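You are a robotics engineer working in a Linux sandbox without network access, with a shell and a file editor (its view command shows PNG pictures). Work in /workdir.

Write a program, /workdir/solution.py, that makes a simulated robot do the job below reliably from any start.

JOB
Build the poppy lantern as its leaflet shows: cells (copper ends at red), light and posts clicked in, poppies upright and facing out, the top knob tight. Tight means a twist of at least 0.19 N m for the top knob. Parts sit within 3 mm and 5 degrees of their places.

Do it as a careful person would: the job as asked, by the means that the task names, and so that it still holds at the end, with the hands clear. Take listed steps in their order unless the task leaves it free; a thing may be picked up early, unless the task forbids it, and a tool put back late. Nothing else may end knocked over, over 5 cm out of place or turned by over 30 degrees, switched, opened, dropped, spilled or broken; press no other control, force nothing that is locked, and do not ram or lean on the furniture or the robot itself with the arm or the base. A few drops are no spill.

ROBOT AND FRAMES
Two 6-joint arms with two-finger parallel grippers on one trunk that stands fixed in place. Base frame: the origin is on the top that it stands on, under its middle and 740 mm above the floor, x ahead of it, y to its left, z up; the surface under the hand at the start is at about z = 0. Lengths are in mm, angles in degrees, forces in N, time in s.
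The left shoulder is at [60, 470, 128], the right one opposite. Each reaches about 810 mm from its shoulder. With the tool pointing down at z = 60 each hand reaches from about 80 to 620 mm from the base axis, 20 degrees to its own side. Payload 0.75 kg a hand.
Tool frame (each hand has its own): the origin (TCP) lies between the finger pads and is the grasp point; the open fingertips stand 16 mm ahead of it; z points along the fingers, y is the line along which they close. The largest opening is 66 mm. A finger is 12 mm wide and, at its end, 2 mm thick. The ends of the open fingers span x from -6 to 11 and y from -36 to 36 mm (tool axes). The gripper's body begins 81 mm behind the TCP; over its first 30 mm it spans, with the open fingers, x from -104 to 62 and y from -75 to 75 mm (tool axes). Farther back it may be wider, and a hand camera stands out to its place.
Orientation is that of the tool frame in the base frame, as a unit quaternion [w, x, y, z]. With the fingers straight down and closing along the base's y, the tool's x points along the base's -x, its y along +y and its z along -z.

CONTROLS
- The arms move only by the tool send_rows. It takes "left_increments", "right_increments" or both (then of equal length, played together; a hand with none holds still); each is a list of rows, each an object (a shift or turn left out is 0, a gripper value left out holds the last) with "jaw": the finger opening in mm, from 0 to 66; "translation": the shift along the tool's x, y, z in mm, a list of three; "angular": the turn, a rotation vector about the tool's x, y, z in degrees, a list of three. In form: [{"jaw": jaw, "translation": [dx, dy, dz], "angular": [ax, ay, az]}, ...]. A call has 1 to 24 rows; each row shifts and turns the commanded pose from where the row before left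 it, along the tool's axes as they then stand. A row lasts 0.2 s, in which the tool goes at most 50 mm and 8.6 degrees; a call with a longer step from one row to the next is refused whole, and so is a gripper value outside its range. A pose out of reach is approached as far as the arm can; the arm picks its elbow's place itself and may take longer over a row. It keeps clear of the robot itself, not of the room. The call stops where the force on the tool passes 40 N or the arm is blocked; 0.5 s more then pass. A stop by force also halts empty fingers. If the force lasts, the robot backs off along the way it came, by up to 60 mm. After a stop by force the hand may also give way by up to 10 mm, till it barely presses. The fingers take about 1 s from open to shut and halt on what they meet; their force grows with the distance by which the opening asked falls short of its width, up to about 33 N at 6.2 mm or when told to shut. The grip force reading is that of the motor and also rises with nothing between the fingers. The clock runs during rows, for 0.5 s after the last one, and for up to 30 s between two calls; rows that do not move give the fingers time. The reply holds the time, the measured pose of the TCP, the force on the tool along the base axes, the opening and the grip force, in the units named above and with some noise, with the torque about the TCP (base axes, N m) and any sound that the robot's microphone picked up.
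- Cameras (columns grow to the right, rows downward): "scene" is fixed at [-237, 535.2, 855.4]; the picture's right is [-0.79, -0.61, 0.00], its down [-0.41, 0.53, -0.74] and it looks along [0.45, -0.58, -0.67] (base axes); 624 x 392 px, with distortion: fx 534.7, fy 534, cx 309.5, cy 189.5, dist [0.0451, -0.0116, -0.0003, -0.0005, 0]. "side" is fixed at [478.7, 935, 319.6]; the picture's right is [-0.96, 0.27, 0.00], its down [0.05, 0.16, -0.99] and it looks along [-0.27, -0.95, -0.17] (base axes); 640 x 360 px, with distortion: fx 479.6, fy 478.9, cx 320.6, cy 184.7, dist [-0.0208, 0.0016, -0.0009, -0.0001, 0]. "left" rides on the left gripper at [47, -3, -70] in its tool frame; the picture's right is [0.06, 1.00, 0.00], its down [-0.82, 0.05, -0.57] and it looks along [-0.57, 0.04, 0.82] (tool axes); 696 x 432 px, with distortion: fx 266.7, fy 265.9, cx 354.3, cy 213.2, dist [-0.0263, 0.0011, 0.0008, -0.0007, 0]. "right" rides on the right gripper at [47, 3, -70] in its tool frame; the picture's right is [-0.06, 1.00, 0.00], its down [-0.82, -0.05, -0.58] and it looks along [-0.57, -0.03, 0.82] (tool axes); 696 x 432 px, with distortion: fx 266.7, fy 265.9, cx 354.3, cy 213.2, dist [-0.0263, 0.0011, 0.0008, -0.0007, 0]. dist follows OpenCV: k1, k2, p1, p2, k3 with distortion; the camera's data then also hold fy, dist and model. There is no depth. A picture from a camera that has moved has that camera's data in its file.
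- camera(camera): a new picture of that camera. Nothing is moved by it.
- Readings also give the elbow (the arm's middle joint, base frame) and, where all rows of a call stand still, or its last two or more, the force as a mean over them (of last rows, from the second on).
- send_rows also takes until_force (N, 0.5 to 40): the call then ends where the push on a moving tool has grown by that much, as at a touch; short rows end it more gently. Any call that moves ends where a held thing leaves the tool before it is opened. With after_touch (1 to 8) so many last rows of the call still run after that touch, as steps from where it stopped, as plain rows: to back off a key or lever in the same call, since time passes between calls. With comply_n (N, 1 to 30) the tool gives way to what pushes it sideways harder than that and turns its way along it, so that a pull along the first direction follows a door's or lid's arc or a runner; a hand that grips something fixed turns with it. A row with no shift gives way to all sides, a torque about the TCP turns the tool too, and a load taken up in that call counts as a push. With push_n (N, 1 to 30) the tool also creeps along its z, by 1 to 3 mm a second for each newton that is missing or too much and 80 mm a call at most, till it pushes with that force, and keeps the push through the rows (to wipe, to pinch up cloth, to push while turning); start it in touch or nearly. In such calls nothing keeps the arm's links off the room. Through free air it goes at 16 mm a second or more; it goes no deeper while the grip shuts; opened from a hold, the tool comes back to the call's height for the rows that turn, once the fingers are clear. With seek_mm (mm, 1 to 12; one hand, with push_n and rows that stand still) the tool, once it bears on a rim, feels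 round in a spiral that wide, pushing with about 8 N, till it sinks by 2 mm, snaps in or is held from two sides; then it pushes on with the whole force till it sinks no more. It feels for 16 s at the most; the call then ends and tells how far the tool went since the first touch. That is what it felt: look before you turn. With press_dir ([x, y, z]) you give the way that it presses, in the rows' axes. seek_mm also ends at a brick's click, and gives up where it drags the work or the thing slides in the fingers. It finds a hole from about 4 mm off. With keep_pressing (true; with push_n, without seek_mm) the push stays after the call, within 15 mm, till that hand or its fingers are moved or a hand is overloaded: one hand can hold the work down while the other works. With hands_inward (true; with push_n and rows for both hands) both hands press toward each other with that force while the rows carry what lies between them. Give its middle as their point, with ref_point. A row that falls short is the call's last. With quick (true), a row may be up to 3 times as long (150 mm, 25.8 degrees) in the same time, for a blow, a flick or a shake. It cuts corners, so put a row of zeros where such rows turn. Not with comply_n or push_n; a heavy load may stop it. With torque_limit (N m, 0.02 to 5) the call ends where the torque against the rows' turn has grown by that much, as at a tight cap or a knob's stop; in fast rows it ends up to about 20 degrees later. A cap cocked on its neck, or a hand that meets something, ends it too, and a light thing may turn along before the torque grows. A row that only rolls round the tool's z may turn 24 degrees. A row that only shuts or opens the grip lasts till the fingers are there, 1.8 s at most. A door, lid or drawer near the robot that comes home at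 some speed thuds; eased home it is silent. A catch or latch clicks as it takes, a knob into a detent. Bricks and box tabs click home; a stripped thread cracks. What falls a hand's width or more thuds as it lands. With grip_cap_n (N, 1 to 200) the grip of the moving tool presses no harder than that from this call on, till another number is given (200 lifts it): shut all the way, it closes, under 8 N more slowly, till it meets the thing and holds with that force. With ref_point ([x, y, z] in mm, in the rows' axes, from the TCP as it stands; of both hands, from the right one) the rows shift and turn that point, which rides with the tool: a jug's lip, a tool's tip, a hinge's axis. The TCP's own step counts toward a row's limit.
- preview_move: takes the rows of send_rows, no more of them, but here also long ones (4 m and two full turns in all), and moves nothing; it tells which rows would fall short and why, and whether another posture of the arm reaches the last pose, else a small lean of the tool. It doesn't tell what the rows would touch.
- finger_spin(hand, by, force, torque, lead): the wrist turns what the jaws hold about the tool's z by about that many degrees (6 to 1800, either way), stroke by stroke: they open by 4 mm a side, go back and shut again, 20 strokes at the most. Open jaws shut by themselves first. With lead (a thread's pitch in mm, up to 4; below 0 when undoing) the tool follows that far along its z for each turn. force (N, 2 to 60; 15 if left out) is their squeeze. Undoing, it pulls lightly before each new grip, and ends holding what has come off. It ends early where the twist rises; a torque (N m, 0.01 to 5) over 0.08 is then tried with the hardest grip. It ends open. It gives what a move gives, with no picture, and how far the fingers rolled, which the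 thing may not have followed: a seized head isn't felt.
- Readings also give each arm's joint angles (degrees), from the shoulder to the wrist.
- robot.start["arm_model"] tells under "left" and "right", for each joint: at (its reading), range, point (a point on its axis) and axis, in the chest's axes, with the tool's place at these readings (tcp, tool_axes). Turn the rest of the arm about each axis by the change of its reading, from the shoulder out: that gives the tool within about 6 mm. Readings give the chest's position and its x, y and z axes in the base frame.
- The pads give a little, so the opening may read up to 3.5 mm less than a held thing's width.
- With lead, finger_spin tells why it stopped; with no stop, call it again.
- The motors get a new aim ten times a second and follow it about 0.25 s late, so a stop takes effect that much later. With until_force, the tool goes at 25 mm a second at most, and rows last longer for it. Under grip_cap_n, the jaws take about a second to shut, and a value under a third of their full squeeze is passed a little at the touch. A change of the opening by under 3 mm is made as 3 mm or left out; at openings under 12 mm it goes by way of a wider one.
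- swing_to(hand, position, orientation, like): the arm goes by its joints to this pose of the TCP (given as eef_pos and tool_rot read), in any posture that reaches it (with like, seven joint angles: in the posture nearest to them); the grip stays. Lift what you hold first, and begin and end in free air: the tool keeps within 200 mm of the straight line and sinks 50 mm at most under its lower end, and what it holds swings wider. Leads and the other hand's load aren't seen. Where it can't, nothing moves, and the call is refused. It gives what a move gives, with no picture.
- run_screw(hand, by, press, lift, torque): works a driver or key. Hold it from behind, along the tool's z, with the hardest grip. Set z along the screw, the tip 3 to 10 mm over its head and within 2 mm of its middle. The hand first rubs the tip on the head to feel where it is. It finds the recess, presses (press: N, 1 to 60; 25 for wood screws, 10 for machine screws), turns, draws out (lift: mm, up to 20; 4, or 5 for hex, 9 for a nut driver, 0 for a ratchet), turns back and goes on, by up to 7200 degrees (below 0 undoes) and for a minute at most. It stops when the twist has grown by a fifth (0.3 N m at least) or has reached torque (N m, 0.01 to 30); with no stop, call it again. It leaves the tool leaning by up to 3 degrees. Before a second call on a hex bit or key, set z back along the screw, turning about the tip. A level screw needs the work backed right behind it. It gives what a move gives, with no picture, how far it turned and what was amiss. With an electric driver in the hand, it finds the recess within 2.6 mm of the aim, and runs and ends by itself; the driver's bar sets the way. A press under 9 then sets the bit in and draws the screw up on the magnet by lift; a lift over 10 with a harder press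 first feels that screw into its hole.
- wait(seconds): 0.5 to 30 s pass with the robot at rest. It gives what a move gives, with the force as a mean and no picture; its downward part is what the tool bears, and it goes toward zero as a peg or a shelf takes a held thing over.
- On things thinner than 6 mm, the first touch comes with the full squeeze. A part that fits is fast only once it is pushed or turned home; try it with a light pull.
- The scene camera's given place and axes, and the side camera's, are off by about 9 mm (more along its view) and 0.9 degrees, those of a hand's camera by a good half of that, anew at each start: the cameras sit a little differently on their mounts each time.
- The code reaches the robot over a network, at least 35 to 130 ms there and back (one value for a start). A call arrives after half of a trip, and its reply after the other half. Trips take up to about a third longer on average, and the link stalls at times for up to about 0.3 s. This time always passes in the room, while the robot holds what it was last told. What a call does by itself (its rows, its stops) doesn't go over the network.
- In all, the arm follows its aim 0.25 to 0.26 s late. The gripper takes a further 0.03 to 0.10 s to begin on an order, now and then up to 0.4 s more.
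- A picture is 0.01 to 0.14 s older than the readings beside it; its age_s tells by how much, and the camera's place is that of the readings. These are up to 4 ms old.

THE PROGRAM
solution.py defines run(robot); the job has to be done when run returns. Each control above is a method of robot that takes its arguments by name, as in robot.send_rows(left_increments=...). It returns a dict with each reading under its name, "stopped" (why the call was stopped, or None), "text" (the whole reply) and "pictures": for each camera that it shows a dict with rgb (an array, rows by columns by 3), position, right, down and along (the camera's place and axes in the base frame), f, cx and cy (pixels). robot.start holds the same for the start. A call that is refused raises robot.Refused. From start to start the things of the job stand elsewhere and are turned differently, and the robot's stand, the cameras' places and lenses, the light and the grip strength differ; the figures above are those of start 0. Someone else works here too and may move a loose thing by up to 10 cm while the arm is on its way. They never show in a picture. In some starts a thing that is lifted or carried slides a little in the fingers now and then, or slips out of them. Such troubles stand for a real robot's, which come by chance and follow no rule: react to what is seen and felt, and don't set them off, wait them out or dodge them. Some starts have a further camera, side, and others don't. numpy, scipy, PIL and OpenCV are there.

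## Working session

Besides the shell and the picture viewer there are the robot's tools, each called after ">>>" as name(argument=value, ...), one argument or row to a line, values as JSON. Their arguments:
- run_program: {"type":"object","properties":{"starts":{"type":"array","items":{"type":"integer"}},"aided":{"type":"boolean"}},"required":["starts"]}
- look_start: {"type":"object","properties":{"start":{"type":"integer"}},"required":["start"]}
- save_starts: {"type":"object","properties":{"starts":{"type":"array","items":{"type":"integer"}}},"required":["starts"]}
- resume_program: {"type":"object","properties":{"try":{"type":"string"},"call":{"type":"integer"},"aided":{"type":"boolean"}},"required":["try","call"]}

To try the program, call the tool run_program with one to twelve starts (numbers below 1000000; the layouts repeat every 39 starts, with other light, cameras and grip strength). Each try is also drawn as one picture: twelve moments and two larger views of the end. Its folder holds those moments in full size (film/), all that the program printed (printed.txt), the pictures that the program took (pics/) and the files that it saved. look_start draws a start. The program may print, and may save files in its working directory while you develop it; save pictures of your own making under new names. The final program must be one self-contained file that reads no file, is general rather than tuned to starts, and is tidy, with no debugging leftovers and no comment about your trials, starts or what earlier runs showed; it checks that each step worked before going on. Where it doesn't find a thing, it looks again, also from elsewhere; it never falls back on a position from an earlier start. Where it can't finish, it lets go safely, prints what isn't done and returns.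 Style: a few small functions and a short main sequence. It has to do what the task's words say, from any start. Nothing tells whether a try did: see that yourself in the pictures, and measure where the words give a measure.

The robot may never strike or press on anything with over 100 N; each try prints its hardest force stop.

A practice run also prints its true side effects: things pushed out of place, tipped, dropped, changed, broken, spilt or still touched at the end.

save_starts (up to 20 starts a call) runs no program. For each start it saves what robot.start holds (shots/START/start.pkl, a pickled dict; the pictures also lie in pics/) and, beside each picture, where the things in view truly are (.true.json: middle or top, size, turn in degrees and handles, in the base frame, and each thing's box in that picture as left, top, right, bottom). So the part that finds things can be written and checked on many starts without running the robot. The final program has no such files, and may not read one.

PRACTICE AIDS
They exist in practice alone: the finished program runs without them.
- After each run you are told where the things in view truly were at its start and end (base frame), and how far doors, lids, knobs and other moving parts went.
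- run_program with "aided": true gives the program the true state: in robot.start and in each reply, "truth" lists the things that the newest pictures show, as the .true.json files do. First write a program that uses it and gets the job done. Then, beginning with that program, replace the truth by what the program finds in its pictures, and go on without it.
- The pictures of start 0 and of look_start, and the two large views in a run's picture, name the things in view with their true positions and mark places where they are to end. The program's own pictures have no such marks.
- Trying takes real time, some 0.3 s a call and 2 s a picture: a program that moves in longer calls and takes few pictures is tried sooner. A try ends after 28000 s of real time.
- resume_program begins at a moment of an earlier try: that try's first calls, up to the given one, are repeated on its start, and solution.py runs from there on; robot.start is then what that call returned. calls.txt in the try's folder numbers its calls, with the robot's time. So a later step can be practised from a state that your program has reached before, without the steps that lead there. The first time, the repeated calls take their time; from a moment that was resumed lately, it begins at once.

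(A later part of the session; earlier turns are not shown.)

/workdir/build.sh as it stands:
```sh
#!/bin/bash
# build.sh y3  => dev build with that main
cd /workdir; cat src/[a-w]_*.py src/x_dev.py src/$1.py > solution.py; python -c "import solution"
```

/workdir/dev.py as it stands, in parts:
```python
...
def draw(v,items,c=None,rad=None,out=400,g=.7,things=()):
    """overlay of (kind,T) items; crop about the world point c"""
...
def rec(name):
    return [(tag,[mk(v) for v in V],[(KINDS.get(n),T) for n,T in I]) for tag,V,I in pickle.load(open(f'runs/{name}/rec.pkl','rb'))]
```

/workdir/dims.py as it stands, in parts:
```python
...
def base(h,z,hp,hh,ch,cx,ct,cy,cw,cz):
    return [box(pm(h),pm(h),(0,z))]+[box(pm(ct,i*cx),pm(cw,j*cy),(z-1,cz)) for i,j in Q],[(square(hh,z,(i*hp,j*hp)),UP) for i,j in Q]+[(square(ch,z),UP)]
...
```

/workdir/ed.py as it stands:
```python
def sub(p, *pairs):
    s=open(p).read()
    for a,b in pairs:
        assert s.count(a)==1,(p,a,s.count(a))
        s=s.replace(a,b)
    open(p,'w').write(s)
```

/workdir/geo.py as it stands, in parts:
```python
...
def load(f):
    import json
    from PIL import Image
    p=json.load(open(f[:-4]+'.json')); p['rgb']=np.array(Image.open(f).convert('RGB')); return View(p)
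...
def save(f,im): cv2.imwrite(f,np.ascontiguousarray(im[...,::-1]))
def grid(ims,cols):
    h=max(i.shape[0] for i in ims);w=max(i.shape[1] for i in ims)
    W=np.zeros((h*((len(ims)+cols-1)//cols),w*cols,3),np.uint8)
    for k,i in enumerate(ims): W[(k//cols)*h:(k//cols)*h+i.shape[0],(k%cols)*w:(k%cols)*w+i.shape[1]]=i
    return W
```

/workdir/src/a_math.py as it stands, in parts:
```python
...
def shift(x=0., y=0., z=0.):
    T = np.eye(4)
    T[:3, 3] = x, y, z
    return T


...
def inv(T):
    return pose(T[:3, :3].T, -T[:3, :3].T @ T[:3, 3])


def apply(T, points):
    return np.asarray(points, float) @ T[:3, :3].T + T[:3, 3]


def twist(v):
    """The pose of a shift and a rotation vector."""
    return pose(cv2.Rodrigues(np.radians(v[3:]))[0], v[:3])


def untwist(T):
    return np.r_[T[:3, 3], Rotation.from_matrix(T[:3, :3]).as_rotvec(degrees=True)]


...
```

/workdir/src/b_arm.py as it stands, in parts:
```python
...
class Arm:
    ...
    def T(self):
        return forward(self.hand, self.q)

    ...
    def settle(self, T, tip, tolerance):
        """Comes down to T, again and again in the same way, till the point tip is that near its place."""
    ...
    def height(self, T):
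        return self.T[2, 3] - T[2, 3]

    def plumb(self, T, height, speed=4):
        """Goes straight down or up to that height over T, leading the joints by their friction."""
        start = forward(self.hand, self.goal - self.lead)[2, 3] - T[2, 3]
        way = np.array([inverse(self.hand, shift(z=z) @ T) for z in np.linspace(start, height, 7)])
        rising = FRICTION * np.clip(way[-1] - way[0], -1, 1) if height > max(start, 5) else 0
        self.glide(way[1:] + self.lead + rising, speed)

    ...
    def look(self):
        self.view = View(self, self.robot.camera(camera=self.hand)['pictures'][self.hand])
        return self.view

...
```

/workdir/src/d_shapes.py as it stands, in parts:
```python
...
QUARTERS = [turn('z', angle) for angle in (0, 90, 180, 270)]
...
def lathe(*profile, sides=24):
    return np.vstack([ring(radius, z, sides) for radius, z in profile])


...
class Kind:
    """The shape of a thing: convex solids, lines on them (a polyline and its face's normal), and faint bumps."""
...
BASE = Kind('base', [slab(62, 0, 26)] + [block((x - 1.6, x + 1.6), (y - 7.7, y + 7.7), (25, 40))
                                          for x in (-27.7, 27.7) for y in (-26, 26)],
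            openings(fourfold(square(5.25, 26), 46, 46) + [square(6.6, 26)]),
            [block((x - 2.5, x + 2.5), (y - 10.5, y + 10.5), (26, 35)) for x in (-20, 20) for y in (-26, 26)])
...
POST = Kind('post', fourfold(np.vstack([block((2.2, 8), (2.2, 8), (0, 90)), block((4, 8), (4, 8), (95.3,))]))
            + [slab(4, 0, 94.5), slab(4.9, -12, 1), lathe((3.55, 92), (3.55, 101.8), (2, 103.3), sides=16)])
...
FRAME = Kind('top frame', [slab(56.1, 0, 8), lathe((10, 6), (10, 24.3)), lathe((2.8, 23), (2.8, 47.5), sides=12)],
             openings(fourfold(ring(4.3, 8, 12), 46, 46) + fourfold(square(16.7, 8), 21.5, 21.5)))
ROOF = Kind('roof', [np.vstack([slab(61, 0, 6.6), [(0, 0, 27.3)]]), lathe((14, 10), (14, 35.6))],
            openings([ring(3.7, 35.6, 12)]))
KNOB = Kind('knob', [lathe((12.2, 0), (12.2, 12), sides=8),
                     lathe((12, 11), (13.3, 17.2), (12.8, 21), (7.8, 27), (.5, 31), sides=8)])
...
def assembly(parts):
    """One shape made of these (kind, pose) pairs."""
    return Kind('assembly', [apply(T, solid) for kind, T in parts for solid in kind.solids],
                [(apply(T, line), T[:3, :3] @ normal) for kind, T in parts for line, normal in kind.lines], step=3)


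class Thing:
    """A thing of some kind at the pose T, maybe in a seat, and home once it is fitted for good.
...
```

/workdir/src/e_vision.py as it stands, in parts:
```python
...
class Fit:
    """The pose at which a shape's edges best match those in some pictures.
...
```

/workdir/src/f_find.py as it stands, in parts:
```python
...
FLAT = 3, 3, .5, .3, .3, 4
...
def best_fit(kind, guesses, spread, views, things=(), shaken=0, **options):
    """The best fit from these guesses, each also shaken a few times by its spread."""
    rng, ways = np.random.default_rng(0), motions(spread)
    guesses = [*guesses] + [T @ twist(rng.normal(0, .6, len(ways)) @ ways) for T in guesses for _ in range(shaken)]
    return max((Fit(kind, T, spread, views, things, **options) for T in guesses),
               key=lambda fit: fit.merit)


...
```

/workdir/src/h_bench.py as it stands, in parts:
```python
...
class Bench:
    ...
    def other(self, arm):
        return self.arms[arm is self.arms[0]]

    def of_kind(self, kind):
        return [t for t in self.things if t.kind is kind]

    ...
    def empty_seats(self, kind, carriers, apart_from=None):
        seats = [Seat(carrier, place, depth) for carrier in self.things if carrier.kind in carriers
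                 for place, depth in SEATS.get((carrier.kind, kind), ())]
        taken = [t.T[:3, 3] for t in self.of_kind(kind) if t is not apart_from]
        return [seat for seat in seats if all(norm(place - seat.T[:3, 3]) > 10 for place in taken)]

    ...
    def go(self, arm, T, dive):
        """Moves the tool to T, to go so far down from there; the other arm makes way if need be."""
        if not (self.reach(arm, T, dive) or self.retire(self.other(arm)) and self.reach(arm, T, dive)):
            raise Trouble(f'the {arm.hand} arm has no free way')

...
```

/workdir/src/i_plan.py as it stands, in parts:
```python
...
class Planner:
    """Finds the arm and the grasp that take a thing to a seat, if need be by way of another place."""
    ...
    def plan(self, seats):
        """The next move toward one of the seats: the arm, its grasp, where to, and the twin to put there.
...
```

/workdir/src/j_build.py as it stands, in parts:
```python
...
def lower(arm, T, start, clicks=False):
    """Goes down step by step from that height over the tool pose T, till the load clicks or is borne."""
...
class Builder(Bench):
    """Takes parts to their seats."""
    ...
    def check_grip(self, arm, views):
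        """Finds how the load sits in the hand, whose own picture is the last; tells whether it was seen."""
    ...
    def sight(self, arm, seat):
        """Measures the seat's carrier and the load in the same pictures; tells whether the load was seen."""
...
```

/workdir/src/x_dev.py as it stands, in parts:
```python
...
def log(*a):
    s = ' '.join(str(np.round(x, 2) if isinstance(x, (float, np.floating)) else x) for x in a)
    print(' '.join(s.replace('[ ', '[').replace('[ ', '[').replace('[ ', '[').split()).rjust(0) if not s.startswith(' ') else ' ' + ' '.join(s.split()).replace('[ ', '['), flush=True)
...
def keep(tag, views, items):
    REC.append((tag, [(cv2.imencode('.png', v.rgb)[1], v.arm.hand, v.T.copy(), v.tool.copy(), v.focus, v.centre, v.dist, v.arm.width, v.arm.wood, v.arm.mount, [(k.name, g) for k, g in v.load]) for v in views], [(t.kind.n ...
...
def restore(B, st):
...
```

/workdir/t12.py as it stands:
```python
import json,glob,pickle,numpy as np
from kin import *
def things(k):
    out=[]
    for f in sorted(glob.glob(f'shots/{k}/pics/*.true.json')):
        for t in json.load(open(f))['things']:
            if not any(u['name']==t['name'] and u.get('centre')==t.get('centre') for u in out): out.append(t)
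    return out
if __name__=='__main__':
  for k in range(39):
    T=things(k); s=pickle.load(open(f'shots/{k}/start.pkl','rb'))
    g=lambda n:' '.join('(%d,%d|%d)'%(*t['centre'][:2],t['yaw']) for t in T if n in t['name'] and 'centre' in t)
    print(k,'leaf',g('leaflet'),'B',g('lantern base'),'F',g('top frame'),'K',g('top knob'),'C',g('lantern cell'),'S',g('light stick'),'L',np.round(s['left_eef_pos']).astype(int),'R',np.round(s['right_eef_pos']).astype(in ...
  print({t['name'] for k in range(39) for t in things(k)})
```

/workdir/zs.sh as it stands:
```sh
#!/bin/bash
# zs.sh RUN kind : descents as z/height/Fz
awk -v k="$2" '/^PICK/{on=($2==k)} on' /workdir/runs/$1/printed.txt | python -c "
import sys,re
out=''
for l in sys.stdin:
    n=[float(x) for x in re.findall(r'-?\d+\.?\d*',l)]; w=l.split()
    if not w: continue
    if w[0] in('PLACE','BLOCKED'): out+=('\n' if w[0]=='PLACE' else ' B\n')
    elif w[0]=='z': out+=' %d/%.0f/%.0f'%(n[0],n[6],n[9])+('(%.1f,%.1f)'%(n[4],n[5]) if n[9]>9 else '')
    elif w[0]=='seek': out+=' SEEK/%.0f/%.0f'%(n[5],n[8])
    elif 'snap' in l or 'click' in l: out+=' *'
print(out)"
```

View /workdir/v/a.png

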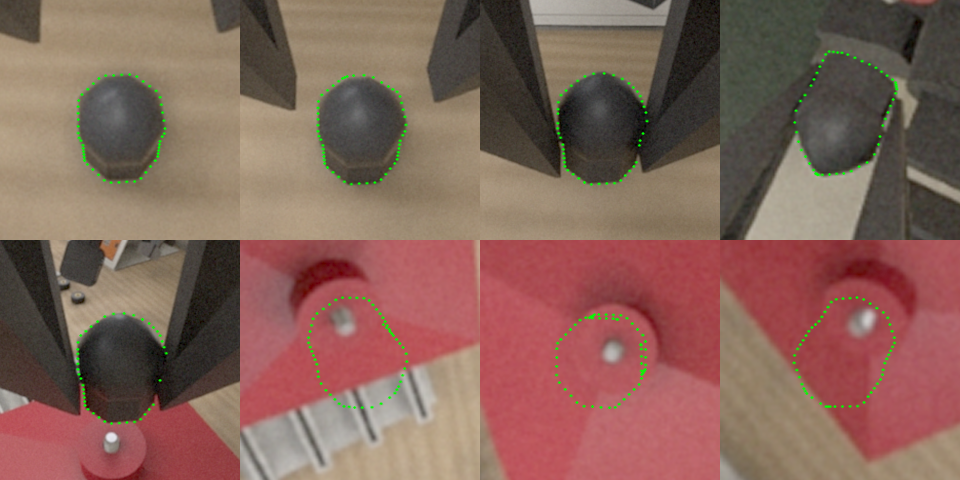

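```bash
cd /workdir && export OMP_NUM_THREADS=1; for r in $(ls runs | grep -E '^02[567]_'); do echo -n "$r: "; ./zs.sh $r knob | tr '\n' ' '; echo; done | grep '/' | cut -c3-110 > /tmp/z1; cat > t64.py <<'E'
from dev import *
STUD=Kind('stud',[lathe((2.8,42),(2.8,47.5),sides=12)],step=.7)
ims=[]
for run in sys.argv[1:]:
    try: R=rec(run)
    except Exception: continue
    g=[r for r in R if r[0]=='grip' and r[2][0][0] is KNOB and len(r[1])==2]
    if not g: continue
    tag,V,I=g[0]; B=[r for r in R if r[0]=='sight'][-1][2][0][1]
    # carrier pose after the anchor: refit on the anchored views
    shape=assembly([(BASE,np.eye(4))]+[(POST,Q@shift(46,46,26)) for Q in QUARTERS]+[(FRAME,shift(z=120.4)),(ROOF,shift(z=126.6))])
    B=Fit(shape,B,FLAT,V,[Thing(V[1].fingers,V[1].tool)],slack=.05).T
    F=B@shift(z=120.4); f=best_fit(STUD,[F],(1,1,1,.1,.1,.1),V,[],shaken=6,slack=.1,reaches=(5,3,2))
    r=Fit(ROOF,B@shift(z=126.6),(1,1,.5,.2,.2,1),V,[Thing(V[1].fingers,V[1].tool)],slack=.1)
    print(run[2:],'%.2f %d'%(f.score,f.seen),f.T[:3,3]-F[:3,3],'roof',r.T[:3,3]-(B@shift(z=126.6))[:3,3])
    if run[-2:] in('12','t3','t4'): ims+=[draw(v,[(STUD,f.T)],apply(F,(0,0,45)),14,200,.8) for v in V]
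save('v/a.png',grid(ims,6))
E
python t64.py $(ls runs | grep -E '^02[567]_') > /tmp/z2; paste /tmp/z2 <(cut -d: -f2 /tmp/z1)
```

```text
5_start10 0.56 36 [-1.08 -0.59 -0.53] roof [-0.15  0.11  0.05]	   2/3/6 0/1/13(0.6,-0.5) 
5_start2 0.64 37 [ 0.01  0.38 -0.41] roof [-0.11 -0.24  0.05]	   2/2/5 0/-1/6 -3/-1/11(1.1,-1.0) 
5_start7 0.52 36 [ 0.15  0.21 -0.1 ] roof [-0.05  0.05  0.04]	   2/3/4 0/2/13(-0.5,-0.4) 
5_start9 0.56 35 [ 0.39 -0.32 -1.16] roof [ 0.05  0.13 -0.02]	   2/3/6 0/1/10(-0.0,-0.3) -3/1/15(0.5,-0.5) 
6_start13 0.62 36 [ 0.03 -0.95  0.04] roof [0.01 0.19 0.02]	   2/2/4 0/1/11(0.2,-0.5) -3/1/15(0.2,-0.7) 
6_start14 0.65 40 [-0.93  0.45 -0.46] roof [0.21 0.2  0.03]	   2/1/3 0/1/6 -3/1/9 -6/0/10(-0.5,-2.4) -9/0/12(-0.4,-2.5) 
6_start15 0.64 30 [-0.68 -1.07 -0.94] roof [-0.02 -0.01 -0.28]	   2/2/4 0/1/8 -3/0/14(0.2,-0.0) 
6_start18 0.69 33 [-0.12  0.34 -0.54] roof [-0.07 -0.1  -0.11]	   2/2/5 0/-0/12(-0.8,1.0) 
6_start19 0.60 32 [ 0.69 -0.68  0.18] roof [ 0.01  0.09 -0.01]	   2/2/5 0/0/7 -3/-0/10(0.6,-1.3) -6/-0/15(0.6,-1.4) 
6_start21 0.53 34 [ 0.2   0.04 -0.25] roof [ 0.03  0.03 -0.06]	   2/3/4 0/1/10(-0.1,0.6) -3/1/12(0.3,0.7) 
6_start23 0.56 28 [-0.21 -0.84 -1.06] roof [0.12 0.06 0.05]	   2/2/4 0/0/9 -3/0/15(-0.4,0.2) 
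6_start6 0.69 24 [-0.24 -0.99 -0.41] roof [0.06 0.   0.01]	   2/2/6 0/1/16(0.6,-0.3) 
7_start0 0.61 36 [ 0.74  0.1  -1.4 ] roof [ 0.1   0.22 -0.19]	   2/2/4 0/1/9 -3/0/12(-0.1,1.5) 
7_start1 0.65 33 [-0.2   0.08 -0.31] roof [ 0.07 -0.04  0.1 ]	   2/2/5 0/-0/6 -3/-1/16(0.0,0.4) 
7_start11 0.58 36 [-0.33 -1.52 -0.37] roof [0.05 0.07 0.07]	   2/4/4 0/0/6 -3/-0/14(-0.2,-0.8) 
7_start12 0.57 36 [-0.7  -0.58 -0.66] roof [ 0.01  0.07 -0.03]	   2/3/5 0/1/13(0.1,1.1) 
7_start3 0.70 28 [ 0.44 -0.82 -0.46] roof [-0.1   0.11  0.03]	   2/2/6 0/2/12(-0.8,-0.0) 
7_start4 0.63 37 [ 0.12 -0.52 -0.6 ] roof [0.25 0.44 0.07]	   2/3/4 0/1/8 -3/0/14(-0.1,0.2) 
7_start5 0.65 23 [ 0.46 -0.25  0.11] roof [-0.   -0.03 -0.06]	   2/2/5 0/1/13(0.3,-0.1) 
```

View /workdir/v/a.png

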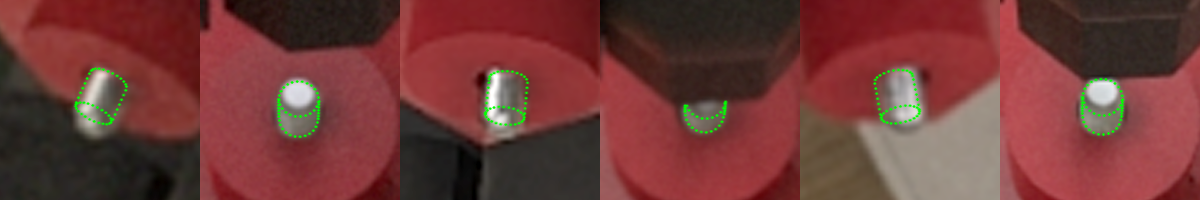

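```bash
cd /workdir
cat > src/y6.py <<'E'
def main(robot):
    B = Builder(robot); restore(B, pickle.load(open('/workdir/runs/027_start12/states.pkl', 'rb'))[718])
    arm = B.arms[0]; thing = arm.load
    _, G, seat, twin = Planner(B, thing).plan(B.empty_seats(KNOB, (BASE,), thing))
    B.go(arm, shift(z=28) @ seat.T @ twin @ inv(thing.grip), 33); B.sight(arm, seat)
    T0 = seat.T @ twin @ inv(thing.grip)
    def truth():
        B.other(arm).look(); return [(t['name'][4:], t['centre'], t['tilt']) for t in robot.last['truth'] if t['name'] in ('top knob', 'top frame')]
    for off in 3.5, 2.8, 2.2, 1.6, 1, .4, -.2:
        T = shift(0, off) @ T0
        arm.settle(shift(z=5.5) @ T, apply(thing.grip, (0, 0, 0)), .4)
        lower(arm, T, 5.5); log('OFF', off, (arm.T - T0)[:3, 3], truth())
        z = arm.height(T)
        arm.plumb(T, 9, 3); t = truth(); log('UP', (arm.T - T0)[:3, 3], arm.support, t)
        if any(n == 'frame' and c[2] > 147 for n, c, _ in t): break
E
./build.sh y6
```

```text
(no output)
```

>>> resume_program(
  try="027_start12",
  call=718,
  aided=true,
)

```text
start 12: the program ran to its end; ended at 1566 s after 81 calls; force stops 0; side effects: lt finial is still touched; picture: runs/028_start12/film.png
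truly, at the start (base frame, mm): lantern base middle [251.0, -75.0, 21.0], turned -96.0 degrees; poppy pane middle [213.0, 114.0, 52.0], turned -89.0 degrees; poppy pane middle [249.0, 115.0, 52.0], turned -89.0 degrees; poppy pane middle [290.0, 115.0, 52.0], turned -89.0 degrees; poppy pane middle [326.0, 116.0, 52.0], turned -89.0 degrees; top frame middle [442.0, -266.0, 24.0], turned -88.0 degrees; lantern roof middle [436.0, -110.0, 19.0], turned -94.0 degrees; lantern cell middle [120.0, -248.0, 7.0], turned -141.0 degrees; lantern cell middle [275.0, -171.0, 7.0], turned 3.0 degrees; light stick middle [364.0, -393.0, 10.0], turned 1.0 degrees; grooved post middle [330.0, -216.0, 65.0], turned -90.0 degrees; grooved post middle [330.0, -255.0, 65.0], turned -90.0 degrees; grooved post middle [330.0, -294.0, 65.0], turned -90.0 degrees; grooved post middle [330.0, -333.0, 65.0], turned -90.0 degrees; top knob middle [378.0, 51.0, 15.0], turned -153.0 degrees; panel rack middle [270.0, 115.0, 10.0], turned -89.0 degrees
truly, at the end (base frame, mm): lantern base middle [251.0, -74.0, 21.0], turned -96.0 degrees; poppy pane middle [206.0, -69.0, 74.0], turned -96.0 degrees; poppy pane middle [256.0, -28.0, 74.0], turned 174.0 degrees; poppy pane middle [298.0, -79.0, 74.0], turned 84.0 degrees; poppy pane middle [246.0, -119.0, 74.0], turned -6.0 degrees; top frame middle [251.0, -75.0, 146.0], turned -96.0 degrees; lantern roof middle [251.0, -75.0, 145.0], turned -96.0 degrees; lantern cell middle [226.0, -72.0, 38.0], turned -96.0 degrees; light stick middle [252.0, -74.0, 52.0], turned -6.0 degrees; grooved post middle [293.0, -125.0, 73.0], turned -96.0 degrees; grooved post middle [302.0, -33.0, 73.0], turned -6.0 degrees; grooved post middle [201.0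, -115.0, 73.0], turned -96.0 degrees; grooved post middle [210.0, -24.0, 73.0], turned -6.0 degrees; top knob middle [252.0, -74.0, 191.0], turned -92.0 degrees; panel rack middle [267.0, 114.0, 10.0], turned -89.0 degrees; parts stand middle [276.0, -281.0, 10.0], turned -92.0 degrees
```

```bash
cd /workdir; grep -E "OFF|UP| z |fine|CALL|Error" runs/028_start12/printed.txt | cut -c1-170
```

```text
 fine 0.59 70.8 [0.05 -0.07 0.21 -0.5 -0.03 0.32]
 z 2.5 [0. 0.09 -0.19] [-0.06 0.31 1.95] F [1.3 2.2 4.8] w 24.4 32.9
 z -0.5 [0.16 0.05 -0.2 ] [0.17 1.01 0.76] F [2.1 2.4 8.6] w 24.4 33.1
 z -3.5 [0.54 -0.14 -0.15] [0.6 1.89 0.65] F [0.9 3.2 10.4] w 24.4 33.2
 z -6.5 [1.02 -0.25 -0.25] [1.14 2.89 -0.04] F [3.8 5.9 14.2] w 24.4 33.3
OFF 3.5 [1.14 6.39 -0.04] [('frame', [252.0, -74.0, 146.0], 0), ('knob', [255.0, -66.0, 184.0], 6)]
UP [-1.23 2.12 5.05] -6.0 [('frame', [251.0, -75.0, 146.0], 0), ('knob', [253.0, -70.0, 189.0], 8)]
 z 2.5 [0.16 -0.25 0.29] [-0.35 0.3 2.73] F [1.3 1. 4.7] w 24.4 33.2
 z -0.5 [0.27 -0.19 0.19] [-0.22 0.5 0.34] F [-0.7 -2.6 4.8] w 24.4 33.2
 z -3.5 [0.35 0.14 0.07] [-0.22 0.53 0.29] F [-0.8 -1.2 9.2] w 24.4 33.3
 z -6.5 [0.73 -0.03 -0.04] [0.21 1.61 -0.02] F [2.9 4.9 13.3] w 24.4 33.0
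OFF 2.8 [0.21 4.41 -0.02] [('frame', [252.0, -75.0, 146.0], 0), ('knob', [254.0, -67.0, 184.0], 9)]
UP [-1.33 1.75 7.5 ] -5.6 [('frame', [251.0, -75.0, 146.0], 0), ('knob', [253.0, -70.0, 191.0], 10)]
 z 2.5 [0.1 0.12 0.07] [-0.05 0.33 1.97] F [0.9 1.1 4.9] w 24.4 32.9
 z -0.5 [0.29 0.23 0.08] [-0.43 0.83 0.3 ] F [-0.2 3.1 5.4] w 24.4 33.2
 z -3.5 [0.57 -0.01 0.12] [0. 1.72 -0.12] F [2.5 4.8 13.8] w 24.4 33.2
OFF 2.2 [0. 3.92 -0.12] [('frame', [252.0, -75.0, 146.0], 0), ('knob', [254.0, -68.0, 184.0], 10)]
UP [-0.93 0.55 4.97] -5.5 [('frame', [251.0, -74.0, 146.0], 0), ('knob', [253.0, -72.0, 189.0], 6)]
 z 2.5 [0.16 0.02 0.07] [0.24 0.63 2.87] F [0.2 1.1 5.3] w 24.4 33.0
 z -0.5 [0.1 0.12 0.06] [-0.34 0.73 0.37] F [0.5 0.6 5. ] w 24.4 33.7
 z -3.5 [0.38 -0.13 0.1 ] [0.19 1.71 0.06] F [3.3 5. 13.2] w 24.4 32.9
OFF 1.6 [0.19 3.31 0.06] [('frame', [252.0, -73.0, 146.0], 0), ('knob', [254.0, -69.0, 185.0], 6)]
UP [-1.44 0.05 6.07] -5.2 [('frame', [251.0, -74.0, 146.0], 0), ('knob', [252.0, -73.0, 191.0], 5)]
 z 2.5 [0. 0.08 -0.09] [-0.07 -0.17 2.46] F [1.9 1.6 4.9] w 24.4 32.8
 z -0.5 [0.04 0.21 0.07] [-0.25 -0.15 0.48] F [-3.6 -7.4 14.2] w 24.4 32.7
OFF 1 [-0.25 0.85 0.48] [('frame', [252.0, -74.0, 146.0], 0), ('knob', [253.0, -72.0, 185.0], 7)]
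UP [-1.15 -0.35 5.77] -5.1 [('frame', [252.0, -74.0, 146.0], 0), ('knob', [252.0, -74.0, 190.0], 6)]
 z 2.5 [0.12 -0.14 0.05] [-0.16 0.32 2.74] F [0.2 2.2 5. ] w 24.4 33.6
 z -0.5 [0.06 -0.04 0.04] [-0.35 -0.07 0.45] F [0.1 0.8 7.4] w 24.4 32.8
 z -3.5 [0.43 -0.23 0.18] [0.19 0.92 -0.25] F [2.9 4.7 12. ] w 24.4 32.8
OFF 0.4 [0.19 1.32 -0.25] [('frame', [252.0, -74.0, 146.0], 0), ('knob', [254.0, -71.0, 184.0], 5)]
UP [-1.46 -1.45 6.66] -4.7 [('frame', [251.0, -75.0, 146.0], 0), ('knob', [252.0, -75.0, 191.0], 6)]
 z 2.5 [-0.08 -0.25 0.02] [-0.28 -0.09 2.61] F [1.5 1.7 4.7] w 24.4 32.6
 z -0.5 [-0.08 -0.25 0.01] [-0.36 0.11 0.11] F [-0.2 0.8 7.4] w 24.4 32.9
 z -3.5 [0.34 -0.29 0.07] [0.08 1.31 -0.07] F [1.3 2.3 11. ] w 24.4 32.6
 z -6.5 [0.55 -0.42 0.06] [0.3 1.7 -0.17] F [2.2 4. 14.9] w 24.4 33.0
OFF -0.2 [0.3 1.5 -0.17] [('frame', [252.0, -74.0, 146.0], 0), ('knob', [254.0, -71.0, 184.0], 6)]
UP [-1.24 -0.93 6.8 ] -5.9 [('frame', [251.0, -75.0, 146.0], 0), ('knob', [252.0, -74.0, 191.0], 6)]
```

```bash
cd /workdir && export OMP_NUM_THREADS=1; cat > t65.py <<'E'
from dev import *
ims=[]
for run in sys.argv[1:]:
    try: R=rec(run)
    except Exception: continue
    g=[r for r in R if r[0]=='grip' and r[2][0][0] is KNOB and len(r[1])==2]
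    if not g: continue
    tag,V,I=g[0]; T=I[0][1]; bl=[Thing(V[1].fingers,V[1].tool)]
    a=Fit(KNOB,T,np.full(6,.01),V,bl,(2.5,2.5),.15)
    M=shift(z=15); f=best_fit(KNOB,[T],np.array([untwist(M@twist(v)@inv(M)) for v in np.diag([1,1,1,5,5,6])]),V,bl,shaken=30,slack=.15)
    d=untwist(inv(V[1].tool)@f.T@inv(T)@V[1].tool)
    print(run[2:],'%.2f %.2f'%(a.score,f.score),'tool-frame rot',d[3:].round(1),'bottom',(f.T[:3,3]-T[:3,3]).round(1),'sd',np.sqrt(np.diag(np.linalg.inv(f.sure)))[3:].round(1))
    if run[-2:] in('12',): ims+=[draw(v,[(KNOB,X)],apply(T,(0,0,15)),24,300,.5) for v in V for X in (T,f.T)]
save('v/a.png',grid(ims,4))
E
python t65.py $(ls runs | grep -E '^02[5678]_')
```

```text
5_start10 0.62 0.62 tool-frame rot [ 0.5 -1.1  2. ] bottom [-0.  -0.2  0. ] sd [0.8 1.  1.7]
5_start2 0.59 0.60 tool-frame rot [-2.2 -0.4 -2.6] bottom [ 0.2 -0.1  0. ] sd [1.6 0.9 1.6]
5_start7 0.63 0.64 tool-frame rot [ 0.1 -0.1  0.1] bottom [ 0.   0.1 -0. ] sd [0.7 0.9 1.5]
5_start9 0.65 0.66 tool-frame rot [ 0.1 -0.7 -1.1] bottom [-0.   0.   0.1] sd [1.  0.8 1.7]
6_start13 0.61 0.62 tool-frame rot [-0.5  0.3 -1.1] bottom [-0.1  0.1 -0.1] sd [0.6 1.1 1.3]
6_start14 0.64 0.66 tool-frame rot [-1.5  0.3 -1.1] bottom [ 0.1  0.  -0. ] sd [1.5 0.8 2.2]
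6_start15 0.66 0.67 tool-frame rot [-0.  -0.   0.6] bottom [-0.  0. -0.] sd [0.9 0.8 1.6]
6_start18 0.62 0.62 tool-frame rot [-0.3 -0.1  0. ] bottom [-0.  -0.   0.1] sd [0.9 0.8 1.6]
6_start19 0.58 0.61 tool-frame rot [-0.6 -2.2 -1.3] bottom [-0.1  0.3  0.8] sd [1.1 0.9 1.9]
6_start21 0.64 0.66 tool-frame rot [ 1.  -4.8  1.4] bottom [ 0.4  0.9 -0.1] sd [1.4 0.8 1.9]
6_start23 0.67 0.67 tool-frame rot [-0.1 -0.1 -1.5] bottom [-0.1  0.1  0. ] sd [0.8 0.8 1.5]
6_start6 0.60 0.65 tool-frame rot [ 0.1 -0.5  2.7] bottom [-0.  -0.1  0. ] sd [0.6 0.9 1.3]
7_start0 0.68 0.70 tool-frame rot [ 1.8 -0.1  3.5] bottom [0. 0. 0.] sd [1.2 0.8 1.9]
7_start1 0.66 0.66 tool-frame rot [ 0.1 -0.3 -0.3] bottom [ 0.1  0.  -0. ] sd [0.7 0.9 1.5]
7_start11 0.63 0.65 tool-frame rot [-0.3 -0.4 -1.1] bottom [ 0.  -0.1  0.1] sd [0.8 0.7 1.5]
7_start12 0.64 0.66 tool-frame rot [-0.7  0.  -1.3] bottom [-0.1  0.   0.1] sd [0.8 0.9 1.4]
7_start3 0.64 0.66 tool-frame rot [ 1.6 -0.1 -0.3] bottom [ 0.2 -0.  -0. ] sd [0.8 0.8 1.7]
7_start4 0.69 0.70 tool-frame rot [ 0.1 -0.4 -0.3] bottom [0.  0.1 0. ] sd [0.8 0.7 1.2]
7_start5 0.62 0.64 tool-frame rot [ 0.2 -0.7 -1.8] bottom [-0.1 -0.1  0.1] sd [0.7 0.9 1.3]
8_start12 0.60 0.65 tool-frame rot [-1.   0.9 -2.1] bottom [-0.2 -0.1 -0. ] sd [0.8 1.  1.3]
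```

View /workdir/v/a.png

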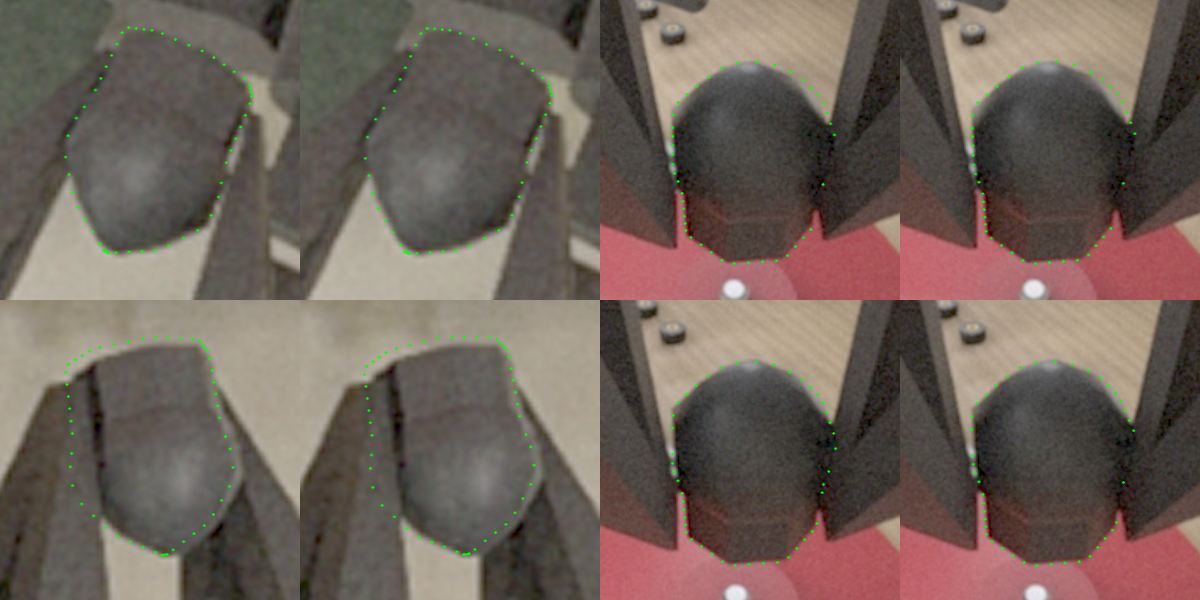

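```bash
cd /workdir && python - <<'E'
from ed import sub
sub('src/y6.py',
("for off in 3.5, 2.8, 2.2, 1.6, 1, .4, -.2:","for off in 2.2, 1.5, .8, .1, -.6, -1.3, -2:"),
("        lower(arm, T, 5.5); log(","""        z = 5.5
        while arm.height(T) > .7 and arm.support < 8:
            z -= 1.5; arm.plumb(T, z)
        log('F', arm.support); log("""))
E
./build.sh y6
```

```text
(no output)
```

>>> resume_program(
  try="027_start12",
  call=718,
  aided=true,
)

```text
start 12: the program ran to its end; ended at 1498 s after 33 calls; force stops 0; side effects: lt finial is still touched; picture: runs/029_start12/film.png
truly, at the start (base frame, mm): lantern base middle [251.0, -75.0, 21.0], turned -96.0 degrees; poppy pane middle [213.0, 114.0, 52.0], turned -89.0 degrees; poppy pane middle [249.0, 115.0, 52.0], turned -89.0 degrees; poppy pane middle [290.0, 115.0, 52.0], turned -89.0 degrees; poppy pane middle [326.0, 116.0, 52.0], turned -89.0 degrees; top frame middle [442.0, -266.0, 24.0], turned -88.0 degrees; lantern roof middle [436.0, -110.0, 19.0], turned -94.0 degrees; lantern cell middle [120.0, -248.0, 7.0], turned -141.0 degrees; lantern cell middle [275.0, -171.0, 7.0], turned 3.0 degrees; light stick middle [364.0, -393.0, 10.0], turned 1.0 degrees; grooved post middle [330.0, -216.0, 65.0], turned -90.0 degrees; grooved post middle [330.0, -255.0, 65.0], turned -90.0 degrees; grooved post middle [330.0, -294.0, 65.0], turned -90.0 degrees; grooved post middle [330.0, -333.0, 65.0], turned -90.0 degrees; top knob middle [378.0, 51.0, 15.0], turned -153.0 degrees; panel rack middle [270.0, 115.0, 10.0], turned -89.0 degrees
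truly, at the end (base frame, mm): lantern base middle [251.0, -74.0, 21.0], turned -96.0 degrees; poppy pane middle [206.0, -69.0, 74.0], turned -96.0 degrees; poppy pane middle [256.0, -28.0, 74.0], turned 174.0 degrees; top frame middle [252.0, -73.0, 153.0], turned -96.0 degrees; lantern roof middle [253.0, -73.0, 151.0], turned -96.0 degrees; grooved post middle [302.0, -33.0, 73.0], turned -6.0 degrees; grooved post middle [201.0, -115.0, 73.0], turned -96.0 degrees; grooved post middle [210.0, -24.0, 73.0], turned -6.0 degrees; top knob middle [253.0, -73.0, 191.0], turned -94.0 degrees; panel rack middle [267.0, 114.0, 10.0], turned -89.0 degrees; parts stand middle [276.0, -281.0, 10.0], turned -92.0 degrees; yellow blade fuse middle [234.0, 295.0, 20.0], turned -90.0 degrees; motor driver middle [280.0, 295.0, 22.0], turned -90.0 degrees; motor driver middle [326.0, 295.0, 22.0], turned -90.0 degrees; red blade fuse middle [234.0, 335.0, 20.0], turned -90.0 degrees; heater relay middle [280.0, 335.0, 20.0], turned -90.0 degrees
```

```bash
cd /workdir; grep -E "OFF|UP|^F|fine|CALL|Error" runs/029_start12/printed.txt | cut -c1-170
```

```text
 fine 0.65 65.75 [0.46 -0.22 0.2 -0.06 0.07 -0.1 ]
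F 7.6
OFF 2.2 [-0.45 2.79 0.61] [('frame', [252.0, -74.0, 146.0], 0), ('knob', [254.0, -69.0, 185.0], 2)]
UP [-1.25 1.12 6.13] -5.9 [('frame', [252.0, -74.0, 146.0], 0), ('knob', [253.0, -71.0, 190.0], 6)]
F 9.0
OFF 1.5 [-0.04 2.22 0.55] [('frame', [252.0, -74.0, 146.0], 0), ('knob', [254.0, -70.0, 185.0], 5)]
UP [-0.96 -0.44 6.27] -5.3 [('frame', [252.0, -73.0, 153.0], 1), ('knob', [253.0, -73.0, 191.0], 1)]
```

```bash
cd /workdir && cat > src/y6.py <<'E'
def main(robot):
    B = Builder(robot); restore(B, pickle.load(open('/workdir/runs/027_start12/states.pkl', 'rb'))[718])
    arm = B.arms[0]; thing = arm.load; base, = B.of_kind(BASE)
    _, G, seat, twin = Planner(B, thing).plan(B.empty_seats(KNOB, (BASE,), thing))
    B.go(arm, shift(z=28) @ seat.T @ twin @ inv(thing.grip), 33)
    def truth(tag):
        B.other(arm).look(); t = {t['name']: t for t in robot.last['truth']}
        log('T', tag, np.subtract(t['top knob']['centre'], t['top frame']['centre']) + (0, 0, 146), t['top knob']['tilt'], 'mine', apply(arm.T @ thing.grip, (0, 0, 15.5)) - seat.T[:3, 3] * (1, 1, 0), 'axis', (arm.T @ thing.grip)[:2, 2] * 57, 'base axis', base.T[:2, 2] * 57, 'q', arm.q)
    for k in range(3):
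        B.sight(arm, seat); truth('sight')
    T = seat.T @ twin @ inv(thing.grip)
    for z in 20, 10, 5.5:
        arm.settle(shift(z=z) @ T, apply(thing.grip, (0, 0, 0)), .4); truth(z)
    views = [B.other(arm).view, arm.look()]; keep('sight', views, [base]); B.check_grip(arm, views); truth('again')
E
./build.sh y6
```

```text
(no output)
```

>>> resume_program(
  try="027_start12",
  call=718,
  aided=true,
)

```text
start 12: the program ran to its end; ended at 1515 s after 38 calls; force stops 0; side effects: lt finial is still touched; picture: runs/030_start12/film.png
truly, at the start (base frame, mm): lantern base middle [251.0, -75.0, 21.0], turned -96.0 degrees; poppy pane middle [213.0, 114.0, 52.0], turned -89.0 degrees; poppy pane middle [249.0, 115.0, 52.0], turned -89.0 degrees; poppy pane middle [290.0, 115.0, 52.0], turned -89.0 degrees; poppy pane middle [326.0, 116.0, 52.0], turned -89.0 degrees; top frame middle [442.0, -266.0, 24.0], turned -88.0 degrees; lantern roof middle [436.0, -110.0, 19.0], turned -94.0 degrees; lantern cell middle [120.0, -248.0, 7.0], turned -141.0 degrees; lantern cell middle [275.0, -171.0, 7.0], turned 3.0 degrees; light stick middle [364.0, -393.0, 10.0], turned 1.0 degrees; grooved post middle [330.0, -216.0, 65.0], turned -90.0 degrees; grooved post middle [330.0, -255.0, 65.0], turned -90.0 degrees; grooved post middle [330.0, -294.0, 65.0], turned -90.0 degrees; grooved post middle [330.0, -333.0, 65.0], turned -90.0 degrees; top knob middle [378.0, 51.0, 15.0], turned -153.0 degrees; panel rack middle [270.0, 115.0, 10.0], turned -89.0 degrees
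truly, at the end (base frame, mm): lantern base middle [251.0, -74.0, 21.0], turned -96.0 degrees; poppy pane middle [206.0, -69.0, 74.0], turned -96.0 degrees; poppy pane middle [256.0, -28.0, 74.0], turned 174.0 degrees; poppy pane middle [298.0, -79.0, 74.0], turned 84.0 degrees; top frame middle [252.0, -74.0, 146.0], turned -96.0 degrees; lantern roof middle [253.0, -73.0, 145.0], turned -96.0 degrees; grooved post middle [292.0, -125.0, 73.0], turned -96.0 degrees; grooved post middle [302.0, -33.0, 73.0], turned -6.0 degrees; grooved post middle [201.0, -115.0, 73.0], turned -96.0 degrees; grooved post middle [210.0, -24.0, 73.0], turned -6.0 degrees; top knob middle [255.0, -71.0, 185.0], turned -94.0 degrees; panel rack middle [267.0, 114.0, 10.0], turned -89.0 degrees; parts stand middle [276.0, -281.0, 10.0], turned -92.0 degrees; lantern leaflet middle [619.0, -92.0, 133.0], turned -90.0 degrees; motor driver middle [326.0, 295.0, 22.0], turned -90.0 degrees; motor driver middle [280.0, 295.0, 22.0], turned -90.0 degrees
```

```bash
cd /workdir; grep -E "^T|anchor|locate|fine|CALL|Error" runs/030_start12/printed.txt | cut -c1-190
```

```text
 locate base 0.67 758.18 [-0.15 -0.42 -0.61 0.23 -0. 0.13]
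 anchor left 0.68 638.14 [-0.02 -0.36 -0.98 -0.04 0.06 0.2 ]
 anchor right 0.63 120.0 [-0.01 0.26 0.32 -0.01 0.08 -0.2 ]
 fine 0.63 65.41 [-2.76 1.04 -1.51 -0.72 -0.2 0.46]
T sight [2. -2. 209.] 2 mine [1.22 -2.27 206.17] axis [-0.46 0.61] base axis [-0.04 0.46] q [64.47 8.04 83.72 -0.68 76.14 3.27]
 locate base 0.68 869.51 [-0.06 0.61 -0.47 -0.2 -0.05 -0.17]
 anchor left 0.67 763.27 [0.17 0.16 -1.29 -0.29 -0.12 0.07]
 anchor right 0.69 105.0 [-0.16 -0.21 0.73 0.15 0.1 -0.06]
 fine 0.58 70.11 [1.64 -1.73 0.7 -1.19 -2.13 0.48]
T sight [1. -3. 210.] 1 mine [0.3 -3.4 207.41] axis [-1.5 -1.1] base axis [0.16 0.49] q [64.47 8.04 83.72 -0.68 76.14 3.27]
 locate base 0.66 737.22 [-0.52 -0.47 -0.22 -0.19 -0. 0.05]
 anchor left 0.66 625.69 [-0.31 -0.12 -0.99 -0.19 -0.06 0.09]
 anchor right 0.67 110.0 [0.29 -0.01 0.88 0.21 0.13 -0.1 ]
 fine 0.65 73.02 [2. -1.07 -0.01 -1.12 -2.15 0.68]
T sight [1. -3. 210.] 1 mine [-0.31 -4.13 208.37] axis [-2.39 -2.88] base axis [0.34 0.48] q [64.47 8.04 83.72 -0.68 76.14 3.27]
T 20 [3. 4. 201.] 6 mine [0.15 0.32 201.36] axis [0.59 0.38] base axis [0.34 0.48] q [64.19 11.86 79.39 0.36 80.9 5.01]
T 10 [4. 4. 192.] 5 mine [-0.06 0.38 191.97] axis [-0. 0.46] base axis [0.34 0.48] q [64.48 11.79 81.29 -0.23 78.88 5.12]
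T 5.5 [3. 4. 186.] 5 mine [-0.16 0.03 186.43] axis [0.39 0.27] base axis [0.34 0.48] q [64.28 11.79 82.35 0.19 77.82 5.22]
 fine 0.57 71.88 [1.94 -1.37 -2.39 1.71 3.49 0.77]
T again [3. 3. 185.] 6 mine [1.56 2.57 184.15] axis [2.43 3.61] base axis [0.34 0.48] q [64.28 11.79 82.35 0.19 77.82 5.22]
```

```bash
cd /workdir && export OMP_NUM_THREADS=1; cat > t66.py <<'E'
from dev import *
shape=assembly([(BASE,np.eye(4))]+[(POST,Q@shift(46,46,26)) for Q in QUARTERS]+[(FRAME,shift(z=120.4)),(ROOF,shift(z=126.6))])
R=[r for r in rec('030_start12') if r[0]=='sight']; ims=[]; B0=R[-1][2][0][1]
for tag,V,I in R:
    for v in V:
        f=best_fit(shape,[B0],(3,3,3,1,1,1),[v],[Thing(V[1].fingers,V[1].tool)]*(v is V[0]),shaken=10,slack=.01)
        print(v.arm.hand,'%.2f %d'%(f.score,f.seen),'stud at',apply(f.T,(0,0,165)),'axis',f.T[:2,2]*57,'cam',v.T[:3,3],end=' | ')
        if v is V[1]: ims.append(draw(v,[(shape,f.T)],apply(B0,(0,0,175)),70,400,.7))
    print()
save('v/a.png',grid([ims[0],ims[2],ims[3]],3))
E
python t66.py
```

```text
left 0.62 850 stud at [250.   -70.53 163.02] axis [0.   0.31] cam [232.75 126.82 243.41] | right 0.64 119 stud at [250.35 -70.25 164.66] axis [-0.3   0.34] cam [ 218.57 -117.54  264.48] | 
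left 0.65 853 stud at [252.48 -69.99 162.43] axis [0.5 0.6] cam [418.56  35.04 281.68] | right 0.70 104 stud at [250.62 -70.12 164.59] axis [-0.28  0.27] cam [ 218.26 -117.84  265.39] | 
left 0.65 672 stud at [252.04 -69.15 162.4 ] axis [0.56 0.52] cam [376.71  59.   310.63] | right 0.68 110 stud at [250.76 -70.16 164.53] axis [-0.11  0.24] cam [ 218.06 -118.04  265.9 ] | 
left 0.64 646 stud at [252.33 -69.54 163.6 ] axis [0.61 0.71] cam [375.87  60.9  315.82] | right 0.73 86 stud at [250.37 -70.05 164.75] axis [-0.31  0.29] cam [ 221.15 -107.5   245.85] | 
```

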